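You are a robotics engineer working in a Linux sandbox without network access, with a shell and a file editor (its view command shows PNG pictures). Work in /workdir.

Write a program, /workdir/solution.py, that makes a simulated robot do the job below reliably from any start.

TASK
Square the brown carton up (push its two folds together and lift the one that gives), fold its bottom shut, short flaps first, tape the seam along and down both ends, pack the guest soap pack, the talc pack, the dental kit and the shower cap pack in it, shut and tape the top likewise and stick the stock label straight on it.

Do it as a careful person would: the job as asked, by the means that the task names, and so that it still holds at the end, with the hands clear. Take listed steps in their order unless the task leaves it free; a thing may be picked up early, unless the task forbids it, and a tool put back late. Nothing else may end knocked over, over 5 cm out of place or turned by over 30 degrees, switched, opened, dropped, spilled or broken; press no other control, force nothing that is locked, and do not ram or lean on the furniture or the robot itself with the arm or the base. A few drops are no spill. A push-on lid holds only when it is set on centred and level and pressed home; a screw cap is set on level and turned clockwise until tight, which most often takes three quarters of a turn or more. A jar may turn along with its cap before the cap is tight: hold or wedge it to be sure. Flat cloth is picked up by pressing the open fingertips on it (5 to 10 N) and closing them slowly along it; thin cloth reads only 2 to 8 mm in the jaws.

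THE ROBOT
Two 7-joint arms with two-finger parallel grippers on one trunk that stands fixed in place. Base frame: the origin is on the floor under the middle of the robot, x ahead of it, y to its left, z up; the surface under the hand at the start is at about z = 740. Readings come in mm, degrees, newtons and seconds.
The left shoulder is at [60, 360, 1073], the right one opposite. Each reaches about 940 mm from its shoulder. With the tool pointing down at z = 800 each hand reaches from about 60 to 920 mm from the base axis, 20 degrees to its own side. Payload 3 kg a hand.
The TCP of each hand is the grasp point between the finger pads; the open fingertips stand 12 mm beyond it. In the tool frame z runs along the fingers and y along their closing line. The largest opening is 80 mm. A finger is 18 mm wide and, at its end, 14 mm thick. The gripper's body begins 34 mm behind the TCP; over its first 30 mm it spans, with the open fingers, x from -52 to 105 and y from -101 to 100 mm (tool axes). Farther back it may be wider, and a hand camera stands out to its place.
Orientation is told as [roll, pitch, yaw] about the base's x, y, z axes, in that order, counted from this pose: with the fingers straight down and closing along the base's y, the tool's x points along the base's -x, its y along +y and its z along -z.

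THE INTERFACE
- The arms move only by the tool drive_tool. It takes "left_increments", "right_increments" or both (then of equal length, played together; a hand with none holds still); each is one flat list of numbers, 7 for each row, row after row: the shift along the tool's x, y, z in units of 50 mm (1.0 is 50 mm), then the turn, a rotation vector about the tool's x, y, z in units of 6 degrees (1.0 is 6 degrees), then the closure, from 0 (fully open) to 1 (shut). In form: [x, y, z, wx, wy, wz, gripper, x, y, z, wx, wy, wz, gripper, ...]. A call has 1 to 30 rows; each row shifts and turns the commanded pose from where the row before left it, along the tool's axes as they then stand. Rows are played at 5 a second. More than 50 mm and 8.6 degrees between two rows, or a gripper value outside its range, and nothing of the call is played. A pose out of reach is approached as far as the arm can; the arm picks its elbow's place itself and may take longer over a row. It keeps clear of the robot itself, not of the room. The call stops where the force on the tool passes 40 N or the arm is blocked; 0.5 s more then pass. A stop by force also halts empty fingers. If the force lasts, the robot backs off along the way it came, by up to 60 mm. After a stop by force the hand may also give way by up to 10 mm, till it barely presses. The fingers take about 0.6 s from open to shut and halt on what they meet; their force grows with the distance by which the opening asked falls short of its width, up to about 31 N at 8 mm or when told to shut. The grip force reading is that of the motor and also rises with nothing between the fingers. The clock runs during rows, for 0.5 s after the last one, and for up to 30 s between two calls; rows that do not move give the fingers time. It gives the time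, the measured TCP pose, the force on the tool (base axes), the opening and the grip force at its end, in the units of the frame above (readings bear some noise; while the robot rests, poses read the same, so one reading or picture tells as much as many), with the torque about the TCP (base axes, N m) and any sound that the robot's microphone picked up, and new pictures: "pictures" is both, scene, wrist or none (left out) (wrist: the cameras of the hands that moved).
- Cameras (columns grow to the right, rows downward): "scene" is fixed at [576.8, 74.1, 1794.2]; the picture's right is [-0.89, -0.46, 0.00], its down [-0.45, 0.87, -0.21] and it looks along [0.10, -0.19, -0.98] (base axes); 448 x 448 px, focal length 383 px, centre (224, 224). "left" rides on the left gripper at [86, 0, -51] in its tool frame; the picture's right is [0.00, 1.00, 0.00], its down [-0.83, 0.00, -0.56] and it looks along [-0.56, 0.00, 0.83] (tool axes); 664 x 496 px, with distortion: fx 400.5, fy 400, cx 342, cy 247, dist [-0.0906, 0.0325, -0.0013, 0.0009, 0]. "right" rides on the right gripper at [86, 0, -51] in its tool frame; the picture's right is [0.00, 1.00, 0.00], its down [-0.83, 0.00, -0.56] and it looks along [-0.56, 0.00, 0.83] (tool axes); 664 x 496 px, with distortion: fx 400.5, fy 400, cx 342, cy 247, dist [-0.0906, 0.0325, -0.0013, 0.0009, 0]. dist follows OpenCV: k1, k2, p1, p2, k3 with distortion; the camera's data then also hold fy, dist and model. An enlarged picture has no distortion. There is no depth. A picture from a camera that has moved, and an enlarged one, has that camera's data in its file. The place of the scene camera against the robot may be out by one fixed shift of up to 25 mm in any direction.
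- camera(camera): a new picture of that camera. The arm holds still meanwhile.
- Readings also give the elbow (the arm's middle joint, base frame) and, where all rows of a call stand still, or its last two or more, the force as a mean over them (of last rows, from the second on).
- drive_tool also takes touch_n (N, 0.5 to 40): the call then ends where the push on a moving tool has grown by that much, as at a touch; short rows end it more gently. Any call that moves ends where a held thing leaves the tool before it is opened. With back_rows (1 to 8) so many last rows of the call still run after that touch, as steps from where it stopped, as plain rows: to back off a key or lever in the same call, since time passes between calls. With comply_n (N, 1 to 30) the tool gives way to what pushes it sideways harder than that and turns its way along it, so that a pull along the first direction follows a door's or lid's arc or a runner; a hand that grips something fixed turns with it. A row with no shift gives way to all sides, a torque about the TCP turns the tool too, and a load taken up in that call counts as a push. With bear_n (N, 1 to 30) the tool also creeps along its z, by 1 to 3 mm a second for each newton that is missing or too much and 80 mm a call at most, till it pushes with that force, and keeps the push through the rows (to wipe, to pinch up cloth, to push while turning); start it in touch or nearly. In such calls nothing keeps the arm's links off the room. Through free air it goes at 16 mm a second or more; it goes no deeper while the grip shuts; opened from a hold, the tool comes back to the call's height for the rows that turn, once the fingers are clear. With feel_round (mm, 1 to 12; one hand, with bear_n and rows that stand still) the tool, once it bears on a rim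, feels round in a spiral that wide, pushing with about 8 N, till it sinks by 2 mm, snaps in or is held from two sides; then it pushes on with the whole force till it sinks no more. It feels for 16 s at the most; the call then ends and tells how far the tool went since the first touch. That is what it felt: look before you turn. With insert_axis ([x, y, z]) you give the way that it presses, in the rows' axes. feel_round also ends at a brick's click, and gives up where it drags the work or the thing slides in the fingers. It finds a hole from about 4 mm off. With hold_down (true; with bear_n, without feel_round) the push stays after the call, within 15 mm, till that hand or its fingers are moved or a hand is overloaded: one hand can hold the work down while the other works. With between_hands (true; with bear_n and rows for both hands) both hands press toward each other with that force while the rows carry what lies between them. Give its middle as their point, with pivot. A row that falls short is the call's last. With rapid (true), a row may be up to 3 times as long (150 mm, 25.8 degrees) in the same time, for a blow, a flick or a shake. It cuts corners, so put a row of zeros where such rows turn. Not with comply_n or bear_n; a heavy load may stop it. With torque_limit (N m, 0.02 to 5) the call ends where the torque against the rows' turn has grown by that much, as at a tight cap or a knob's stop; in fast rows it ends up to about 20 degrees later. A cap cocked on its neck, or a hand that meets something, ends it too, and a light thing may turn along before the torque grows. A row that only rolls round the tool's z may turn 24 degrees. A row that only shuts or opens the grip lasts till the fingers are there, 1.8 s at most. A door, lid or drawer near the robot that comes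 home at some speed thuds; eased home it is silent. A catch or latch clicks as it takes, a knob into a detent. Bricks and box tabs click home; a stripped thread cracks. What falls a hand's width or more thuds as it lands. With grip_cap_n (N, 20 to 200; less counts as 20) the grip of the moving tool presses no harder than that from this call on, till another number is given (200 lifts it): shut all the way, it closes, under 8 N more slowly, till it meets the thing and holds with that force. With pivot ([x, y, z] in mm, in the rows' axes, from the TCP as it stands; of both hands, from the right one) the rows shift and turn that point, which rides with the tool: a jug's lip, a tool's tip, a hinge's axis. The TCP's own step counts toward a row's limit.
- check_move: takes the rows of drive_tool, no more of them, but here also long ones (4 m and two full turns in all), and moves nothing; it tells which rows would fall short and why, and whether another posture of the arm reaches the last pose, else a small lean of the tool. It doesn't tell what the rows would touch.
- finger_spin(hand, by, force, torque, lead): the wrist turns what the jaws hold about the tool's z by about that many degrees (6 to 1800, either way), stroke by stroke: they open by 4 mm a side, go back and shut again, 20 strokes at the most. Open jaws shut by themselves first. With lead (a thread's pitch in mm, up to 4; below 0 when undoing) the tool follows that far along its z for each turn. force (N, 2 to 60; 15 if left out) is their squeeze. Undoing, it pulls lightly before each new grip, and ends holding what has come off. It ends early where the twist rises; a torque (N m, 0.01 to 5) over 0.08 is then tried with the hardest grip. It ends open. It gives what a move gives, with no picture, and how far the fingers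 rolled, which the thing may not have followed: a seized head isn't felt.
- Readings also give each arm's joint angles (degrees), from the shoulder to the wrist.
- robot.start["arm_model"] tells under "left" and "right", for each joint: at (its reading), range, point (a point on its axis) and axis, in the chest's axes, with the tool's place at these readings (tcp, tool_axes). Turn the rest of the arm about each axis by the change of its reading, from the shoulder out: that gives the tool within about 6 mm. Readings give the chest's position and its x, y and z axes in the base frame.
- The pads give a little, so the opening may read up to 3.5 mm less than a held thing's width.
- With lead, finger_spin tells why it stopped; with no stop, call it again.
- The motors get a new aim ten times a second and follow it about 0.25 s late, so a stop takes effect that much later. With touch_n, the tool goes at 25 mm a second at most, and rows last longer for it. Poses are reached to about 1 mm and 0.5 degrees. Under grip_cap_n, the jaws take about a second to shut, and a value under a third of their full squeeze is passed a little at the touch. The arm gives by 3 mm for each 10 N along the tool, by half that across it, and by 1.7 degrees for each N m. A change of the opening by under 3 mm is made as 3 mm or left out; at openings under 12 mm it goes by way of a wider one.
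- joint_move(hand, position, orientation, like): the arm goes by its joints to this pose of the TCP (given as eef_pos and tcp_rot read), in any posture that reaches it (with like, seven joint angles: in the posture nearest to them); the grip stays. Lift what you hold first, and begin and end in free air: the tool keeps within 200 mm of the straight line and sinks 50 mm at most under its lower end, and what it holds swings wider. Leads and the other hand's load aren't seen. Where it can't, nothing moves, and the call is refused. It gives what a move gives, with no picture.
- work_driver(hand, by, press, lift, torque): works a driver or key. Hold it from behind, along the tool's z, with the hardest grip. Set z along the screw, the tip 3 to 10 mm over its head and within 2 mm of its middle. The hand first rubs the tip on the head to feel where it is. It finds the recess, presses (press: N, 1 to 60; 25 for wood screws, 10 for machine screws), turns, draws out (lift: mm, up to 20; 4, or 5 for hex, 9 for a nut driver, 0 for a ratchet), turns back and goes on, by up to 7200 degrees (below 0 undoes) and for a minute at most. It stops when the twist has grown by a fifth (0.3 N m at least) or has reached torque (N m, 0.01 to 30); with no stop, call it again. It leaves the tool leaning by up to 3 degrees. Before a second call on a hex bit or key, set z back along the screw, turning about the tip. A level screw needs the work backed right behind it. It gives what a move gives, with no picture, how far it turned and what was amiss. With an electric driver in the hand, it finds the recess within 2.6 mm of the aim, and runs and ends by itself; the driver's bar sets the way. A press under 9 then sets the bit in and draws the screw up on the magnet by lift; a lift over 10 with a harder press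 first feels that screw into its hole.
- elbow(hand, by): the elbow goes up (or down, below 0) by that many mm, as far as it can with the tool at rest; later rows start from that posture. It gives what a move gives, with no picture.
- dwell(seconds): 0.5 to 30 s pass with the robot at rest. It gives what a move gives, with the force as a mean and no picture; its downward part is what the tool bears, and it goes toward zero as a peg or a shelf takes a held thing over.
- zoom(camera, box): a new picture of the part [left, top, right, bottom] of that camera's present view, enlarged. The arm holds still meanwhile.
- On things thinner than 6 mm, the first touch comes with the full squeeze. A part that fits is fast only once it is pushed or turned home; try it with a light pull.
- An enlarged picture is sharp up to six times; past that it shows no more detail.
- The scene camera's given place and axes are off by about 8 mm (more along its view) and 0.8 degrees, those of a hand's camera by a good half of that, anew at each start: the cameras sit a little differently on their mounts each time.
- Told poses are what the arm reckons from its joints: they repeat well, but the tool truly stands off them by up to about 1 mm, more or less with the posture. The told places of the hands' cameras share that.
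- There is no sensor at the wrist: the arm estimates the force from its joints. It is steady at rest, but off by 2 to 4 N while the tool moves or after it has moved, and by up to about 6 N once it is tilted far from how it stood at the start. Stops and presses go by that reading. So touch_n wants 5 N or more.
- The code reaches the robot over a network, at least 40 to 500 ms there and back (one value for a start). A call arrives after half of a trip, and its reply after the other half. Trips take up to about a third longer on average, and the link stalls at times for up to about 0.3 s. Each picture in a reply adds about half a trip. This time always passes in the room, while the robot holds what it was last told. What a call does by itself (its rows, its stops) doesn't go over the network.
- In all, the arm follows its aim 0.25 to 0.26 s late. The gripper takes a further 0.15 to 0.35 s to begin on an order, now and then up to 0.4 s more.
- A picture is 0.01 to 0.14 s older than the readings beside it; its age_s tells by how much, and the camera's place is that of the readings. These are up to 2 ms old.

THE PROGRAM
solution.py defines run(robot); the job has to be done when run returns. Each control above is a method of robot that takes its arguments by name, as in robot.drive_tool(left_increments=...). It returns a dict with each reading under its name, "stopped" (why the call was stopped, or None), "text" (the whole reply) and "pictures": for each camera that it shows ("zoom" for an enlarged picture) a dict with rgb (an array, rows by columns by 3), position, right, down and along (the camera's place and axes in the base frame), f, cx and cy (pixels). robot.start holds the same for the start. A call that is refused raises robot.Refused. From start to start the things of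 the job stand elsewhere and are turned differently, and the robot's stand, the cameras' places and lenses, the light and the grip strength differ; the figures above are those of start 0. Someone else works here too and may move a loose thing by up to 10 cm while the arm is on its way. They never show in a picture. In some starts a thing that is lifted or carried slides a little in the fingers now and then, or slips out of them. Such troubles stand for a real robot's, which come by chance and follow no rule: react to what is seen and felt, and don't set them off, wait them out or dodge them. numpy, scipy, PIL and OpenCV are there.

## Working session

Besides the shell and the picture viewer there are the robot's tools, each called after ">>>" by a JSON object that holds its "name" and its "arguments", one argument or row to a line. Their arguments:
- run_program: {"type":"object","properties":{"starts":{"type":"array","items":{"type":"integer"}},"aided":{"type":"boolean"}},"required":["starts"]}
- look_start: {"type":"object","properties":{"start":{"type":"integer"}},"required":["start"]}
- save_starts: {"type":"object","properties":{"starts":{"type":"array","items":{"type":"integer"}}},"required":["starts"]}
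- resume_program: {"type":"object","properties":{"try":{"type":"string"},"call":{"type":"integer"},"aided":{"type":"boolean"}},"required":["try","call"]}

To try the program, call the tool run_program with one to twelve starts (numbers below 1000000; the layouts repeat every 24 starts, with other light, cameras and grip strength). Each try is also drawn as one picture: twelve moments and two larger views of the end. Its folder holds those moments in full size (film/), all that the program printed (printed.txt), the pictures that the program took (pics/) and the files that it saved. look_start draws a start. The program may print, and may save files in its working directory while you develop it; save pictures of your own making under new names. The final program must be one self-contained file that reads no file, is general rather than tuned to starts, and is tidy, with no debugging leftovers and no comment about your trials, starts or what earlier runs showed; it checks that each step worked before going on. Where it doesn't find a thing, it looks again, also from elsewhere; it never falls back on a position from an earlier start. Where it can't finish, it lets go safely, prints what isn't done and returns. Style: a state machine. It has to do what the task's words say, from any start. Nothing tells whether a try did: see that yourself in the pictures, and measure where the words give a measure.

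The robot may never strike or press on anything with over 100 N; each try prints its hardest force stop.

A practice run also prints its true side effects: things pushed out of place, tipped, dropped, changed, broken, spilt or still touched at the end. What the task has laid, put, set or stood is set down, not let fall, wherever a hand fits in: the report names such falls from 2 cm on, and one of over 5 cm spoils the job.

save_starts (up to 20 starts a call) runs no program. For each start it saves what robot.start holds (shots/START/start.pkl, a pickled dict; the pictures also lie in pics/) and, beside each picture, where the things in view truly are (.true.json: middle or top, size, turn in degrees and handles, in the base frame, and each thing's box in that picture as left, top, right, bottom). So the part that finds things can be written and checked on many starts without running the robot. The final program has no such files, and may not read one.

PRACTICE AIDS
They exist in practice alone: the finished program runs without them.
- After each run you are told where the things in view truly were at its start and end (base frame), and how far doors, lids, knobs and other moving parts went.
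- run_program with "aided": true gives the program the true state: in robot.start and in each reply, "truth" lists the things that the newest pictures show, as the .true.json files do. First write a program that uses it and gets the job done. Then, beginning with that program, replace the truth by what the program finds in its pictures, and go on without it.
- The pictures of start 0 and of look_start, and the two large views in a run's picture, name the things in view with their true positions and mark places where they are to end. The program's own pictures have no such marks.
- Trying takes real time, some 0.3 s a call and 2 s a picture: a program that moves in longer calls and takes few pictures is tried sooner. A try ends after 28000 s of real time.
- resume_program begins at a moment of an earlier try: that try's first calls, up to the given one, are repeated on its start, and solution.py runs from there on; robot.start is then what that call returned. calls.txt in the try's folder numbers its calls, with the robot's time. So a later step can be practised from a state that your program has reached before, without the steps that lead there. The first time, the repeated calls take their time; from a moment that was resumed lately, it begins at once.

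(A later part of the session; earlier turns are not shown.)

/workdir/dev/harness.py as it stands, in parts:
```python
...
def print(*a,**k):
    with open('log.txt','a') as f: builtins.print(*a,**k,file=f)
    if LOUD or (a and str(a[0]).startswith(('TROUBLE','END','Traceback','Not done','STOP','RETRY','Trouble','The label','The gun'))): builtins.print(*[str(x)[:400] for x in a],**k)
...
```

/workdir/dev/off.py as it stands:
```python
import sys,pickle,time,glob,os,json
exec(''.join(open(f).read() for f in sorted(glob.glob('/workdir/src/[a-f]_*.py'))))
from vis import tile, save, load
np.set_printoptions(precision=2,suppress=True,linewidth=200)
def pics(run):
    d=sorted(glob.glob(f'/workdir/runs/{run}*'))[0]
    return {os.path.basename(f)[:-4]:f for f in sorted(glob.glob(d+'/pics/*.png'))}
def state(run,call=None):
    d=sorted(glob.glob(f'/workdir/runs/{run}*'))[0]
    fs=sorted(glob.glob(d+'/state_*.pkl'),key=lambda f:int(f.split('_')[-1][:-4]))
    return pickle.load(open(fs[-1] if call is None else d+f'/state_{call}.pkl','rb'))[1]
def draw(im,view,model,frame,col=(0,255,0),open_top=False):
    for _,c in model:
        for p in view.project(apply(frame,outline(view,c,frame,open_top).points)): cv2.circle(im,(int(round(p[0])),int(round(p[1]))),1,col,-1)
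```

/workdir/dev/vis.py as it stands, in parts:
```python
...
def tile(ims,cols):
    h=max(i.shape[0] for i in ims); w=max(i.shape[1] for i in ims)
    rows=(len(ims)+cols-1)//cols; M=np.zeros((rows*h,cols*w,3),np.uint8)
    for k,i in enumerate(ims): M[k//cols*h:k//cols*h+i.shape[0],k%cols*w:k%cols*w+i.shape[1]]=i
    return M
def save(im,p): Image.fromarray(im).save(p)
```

View /workdir/dev/p110d.png

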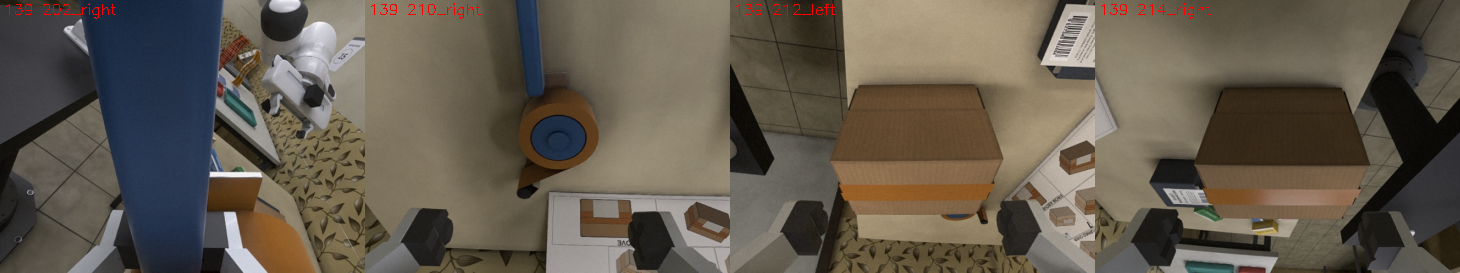

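View /workdir/runs/110_start148/film.png

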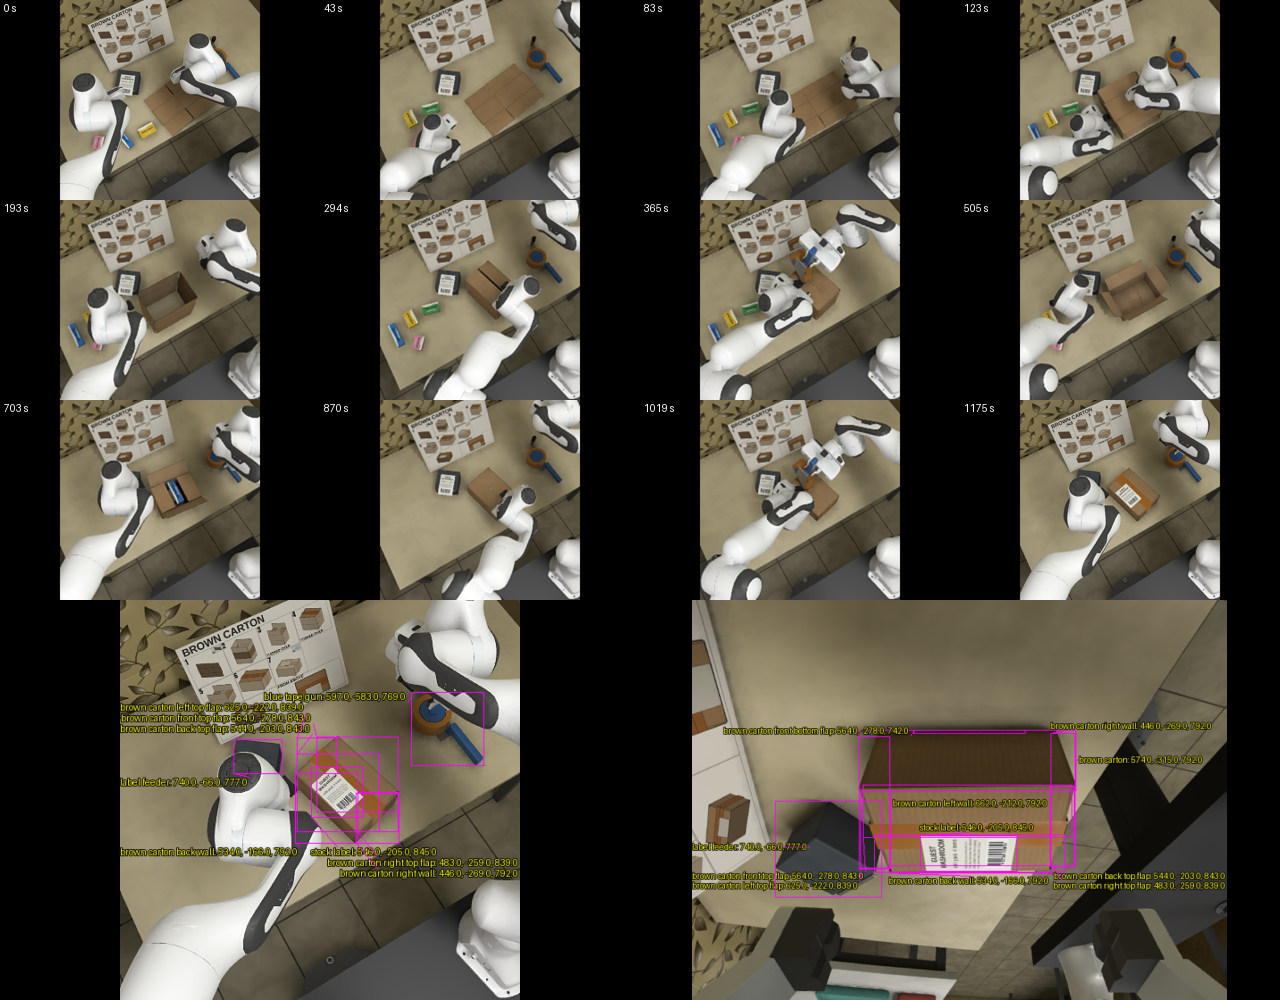

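```bash
cd /workdir/dev; cat > ends.py <<'EOF'
from off import *
from PIL import Image
ims=[]
for st in (136,137,139,140,141,142,143,144,145,146,147,148):
    f=sorted(glob.glob(f'/workdir/runs/110_start{st}/film/*.png'))[-1]
    im=np.array(Image.open(f).convert('RGB'))
    h=cv2.cvtColor(im,cv2.COLOR_RGB2HSV)
    brown=((h[...,0]>=8)&(h[...,0]<=17)&(h[...,1]>80)&(h[...,2]>45)).astype(np.float32)
    k=im.shape[0]//8
    b=cv2.blur(brown,(k,k)); y,x=np.unravel_index(b.argmax(),b.shape)
    r=int(im.shape[0]*.15); x=int(np.clip(x,r,im.shape[1]-r)); y=int(np.clip(y,r,im.shape[0]-r))
    c=cv2.resize(np.ascontiguousarray(im[y-r:y+r,x-r:x+r]),(320,320),interpolation=cv2.INTER_CUBIC)
    cv2.putText(c,str(st),(3,14),0,.5,(255,0,0),1); ims.append(c)
    print(st,im.shape,x,y)
save(tile(ims,4),'/workdir/dev/p110e.png')
EOF
python3 ends.py; sed -n '/    def tape(self/,/    def check_tape/p' ../solution.py | head -120
```

```text
136 (400, 640, 3) 363 185
137 (400, 640, 3) 325 195
139 (400, 640, 3) 327 179
140 (400, 640, 3) 386 214
141 (400, 640, 3) 311 216
142 (400, 640, 3) 386 207
143 (400, 640, 3) 360 199
144 (400, 640, 3) 350 178
145 (400, 640, 3) 406 255
146 (400, 640, 3) 334 192
147 (400, 640, 3) 285 221
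148 (400, 640, 3) 370 197
    def tape(self):
        """Rolls the tape up the far end, along the seam and down the near end, and cuts it there."""
        arms, roller, roll = self.arms, self.roller, self.roll

        def side_hold(height):
            return self.carton @ tip_pose([21, 55, self.rim + height], inward("left", 45, EY), [0, 0, 4])

        beside = 145, self.rim - LEG, 90, -125, 90
        self.swing(self.station(self.table.gun), (150, 0, 90, -390, 30), beside)
        arms.travel({"right": roller(140, -LEG, 90)}, step=30)
        if not self.measure_grip():
            self.put_gun_back(beside, (60, 0, 90, -400, 90), (60, 0, 90, -400, 30))
            raise Trouble("the gun had slipped in the fingers and is laid down")
        self.tape_wall(1, 90, -LEG, -18)
        arms.heard = ""
        roll((134, -18, 90), (134, 8, 90), (122, 20, 85), (104, 20, 80), step=6)
        self.check_grip()
        top = -arms.press("right", lambda depth: roller(104, -depth, 80), -EZ, 11, 2.2, -18, 4)
        roll((31, top, 80), step=8)
        start = arms.aim["left"]
        arms.go({"left": [shifted(start, (-10, 0, 40)), shifted(start, (-10, 150, 80)),
                          shifted(side_hold(39), (0, 40, 20)), side_hold(24)]}, jaws=80)
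        arms.press("left", lambda depth: side_hold(-depth), -EZ, 12, 4, -15, 2)
        roll((-19, top, 75), (-60, top, 65), (-102, top + 1, 55), step=8)
        pitches, sag = ((24, 28, 33, 38), 7) if self.weak_grip() else ((33, 38), 0)
        pitch = min(pitches, key=lambda pitch: cramping(self.carton, self.rim, pitch))
        roll((-106, 19, 48), (-124, 17, 38), (-135, 2, max(33, pitch)), (-135, sag - 21, pitch), step=6)
        self.check_grip()
        self.tape_ran = self.tape_wall(-1, pitch, sag - 21, sag - LEG)
        pitch = self.cut_tape()
        arms.travel({"left": [raised(arms.aim["left"], 40), shifted(arms.aim["left"], (0, 170, 110))]})
        beside = -148, self.rim - LEG, pitch, -140, 90
        arms.travel({"right": self.carton @ gun_pose(*beside) @ self.grip}, step=30)
        self.measure_grip()
        self.put_gun_back(beside)
        return "check_gun"

    def check_gun(self):
        """Looks whether the gun lies in its place, and if not, how to get it there."""
        table = self.table
        try:
            self.look_at_gun()
        except Trouble:
            return "free_gun"
        length, angle = gap(table.gun, self.gun_place)
        if length < 25 and angle < 15 and not table.gun_upturned:
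            return "check_tape"
        if table.gun_room([table.gun], self.carton_box()) < 5:
            return "free_gun"
        return "turn_gun_over" if table.gun_upturned else "fetch_gun"

    def fetch_gun(self):
        """Carries a gun that has fallen back to its place; just over the table, if nothing is in the way."""
        table = self.table
        steps = table.fetching(self.gun_place, self.carton_box())
        if steps is None:
            return "free_gun"
        grip, goal = steps
        start, end = table.gun @ grip, goal @ grip
        way = glide(start, end, "right")
        free = table.gun_room([way(share) @ inverse(grip) for share in np.linspace(0, 1, 20)], self.carton_box()) > 5
        self.grasp_gun(start)
        self.arms.travel({"right": [raised(T, 18 if free else self.rim + 70) for T in (start, end)]}, step=25)
        self.set_down("right", end)
        table.gun = goal
        return "check_gun"

    def turn_gun_over(self):
        """Turns the gun end over end by its handle, which pivots in a light grip while the nose rests on the table."""
        arms, table = self.arms, self.table
        steps = table.turning_over(self.gun_place, self.carton_box())
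        if steps is None:
            return "free_gun"
        up, over, down = steps
        self.grasp_gun(up[0], 19.5)
        arms.go({"right": up}, step=20)
        arms.jaws(0, "right")
        table.gun = self.gun_place
        arms.go({"right": over[:2]}, step=20, spin=6, exact=False)
        arms.go({"right": over[2]}, step=8)
        arms.jaws(19.5, "right")
        arms.go({"right": down}, step=20)
        arms.jaws(56, "right")
        del self.held["right"]
        arms.travel({"right": raised(down[-1], 100)})
        return "check_gun"

    def free_gun(self):
        """Gets a gun that lies hemmed in, stands on its roll or leans on something to lie flat in the open."""
        arms, table = self.arms, self.table
        self.rise(*HANDS)
        views = self.find_carton()
        for poses in LOOKOUTS:
            arms.travel(poses)
            views += arms.look(*HANDS)
        gun, upturned, lying = find_gun(views, table.front, table.gun)
        foot, dip, standing = find_standing_gun(views, table.front)
        walls = *self.carton_box()[:3], (-50, self.rim)
        if lying > max(SURE["tape gun"], standing):
            self.rake_gun(apply(gun, drum(33.5, -10 if upturned else 10, 34, 50)))
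        elif standing > SURE["standing gun"] and (steps := table.tipping(foot, dip, self.gun_place, walls)):
            self.tip_gun(*steps)
        else:
            self.rake_gun(find_roll(views, table.front), bear_n=9)
        self.rise("right")
        table.gun = on_table(*arms.aim["right"][:2, 3], -90)
        return "check_gun"

    def tip_gun(self, way):
        """Takes the standing gun across its roll, tips it over in the open and lets it slide off the lower finger."""
        arms = self.arms
        self.cross_over("right", raised(way[0], 90), jaws=80)
        self.pick("right", way[0], 80, 55, "gun's roll")
        del self.held["right"]
        arms.go({"right": way[1:]}, step=15, spin=5)
        arms.jaws(80, "right")
        arms.travel({"right": way[-1] @ pose(-70 * EZ)}, step=5)

    def rake_gun(self, points, **bearing):
        """Draws the gun into the open with the fingertips on one of these points of its roll."""
```

View /workdir/dev/p110e.png

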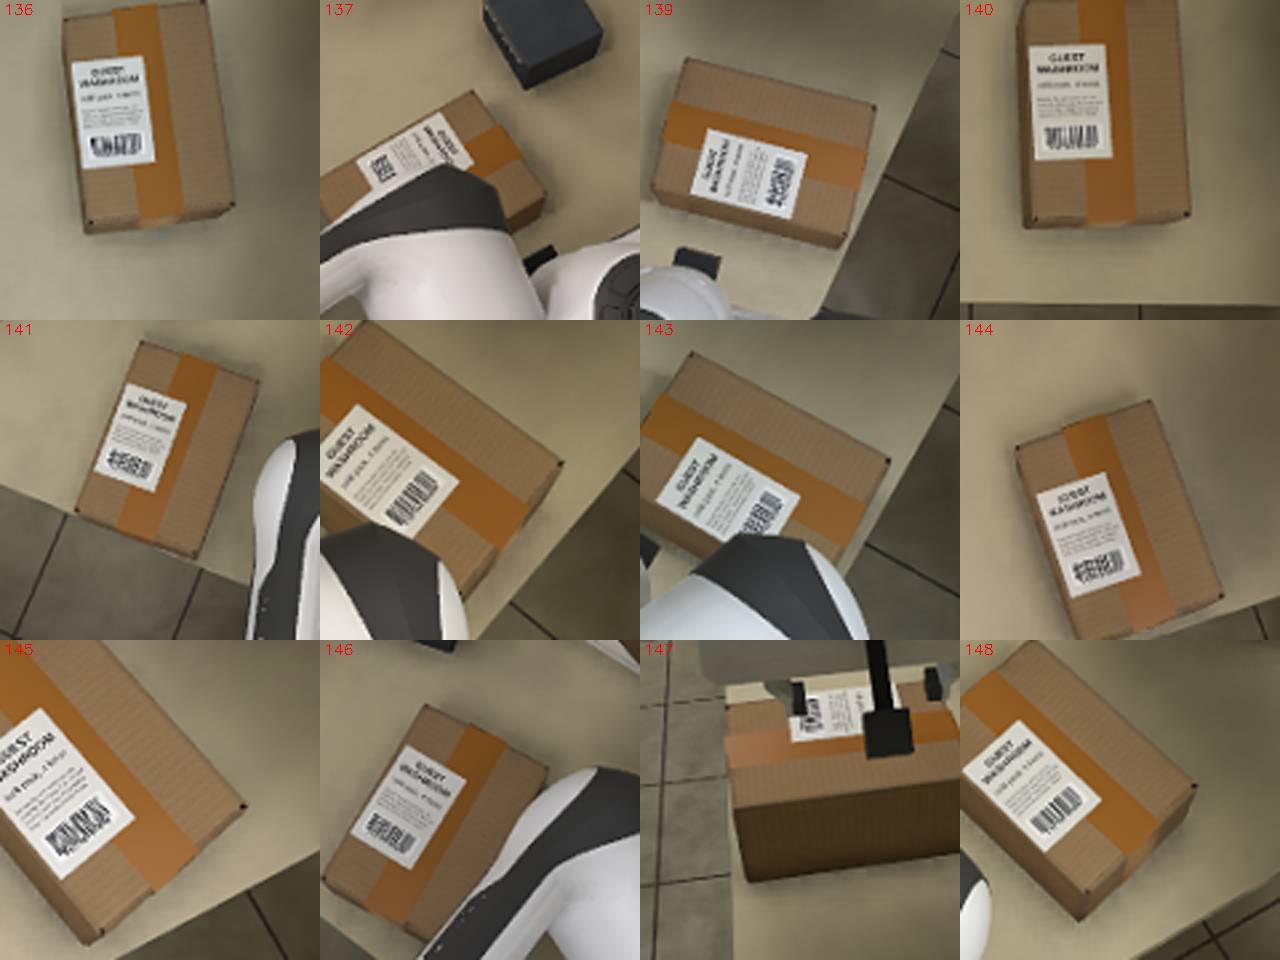

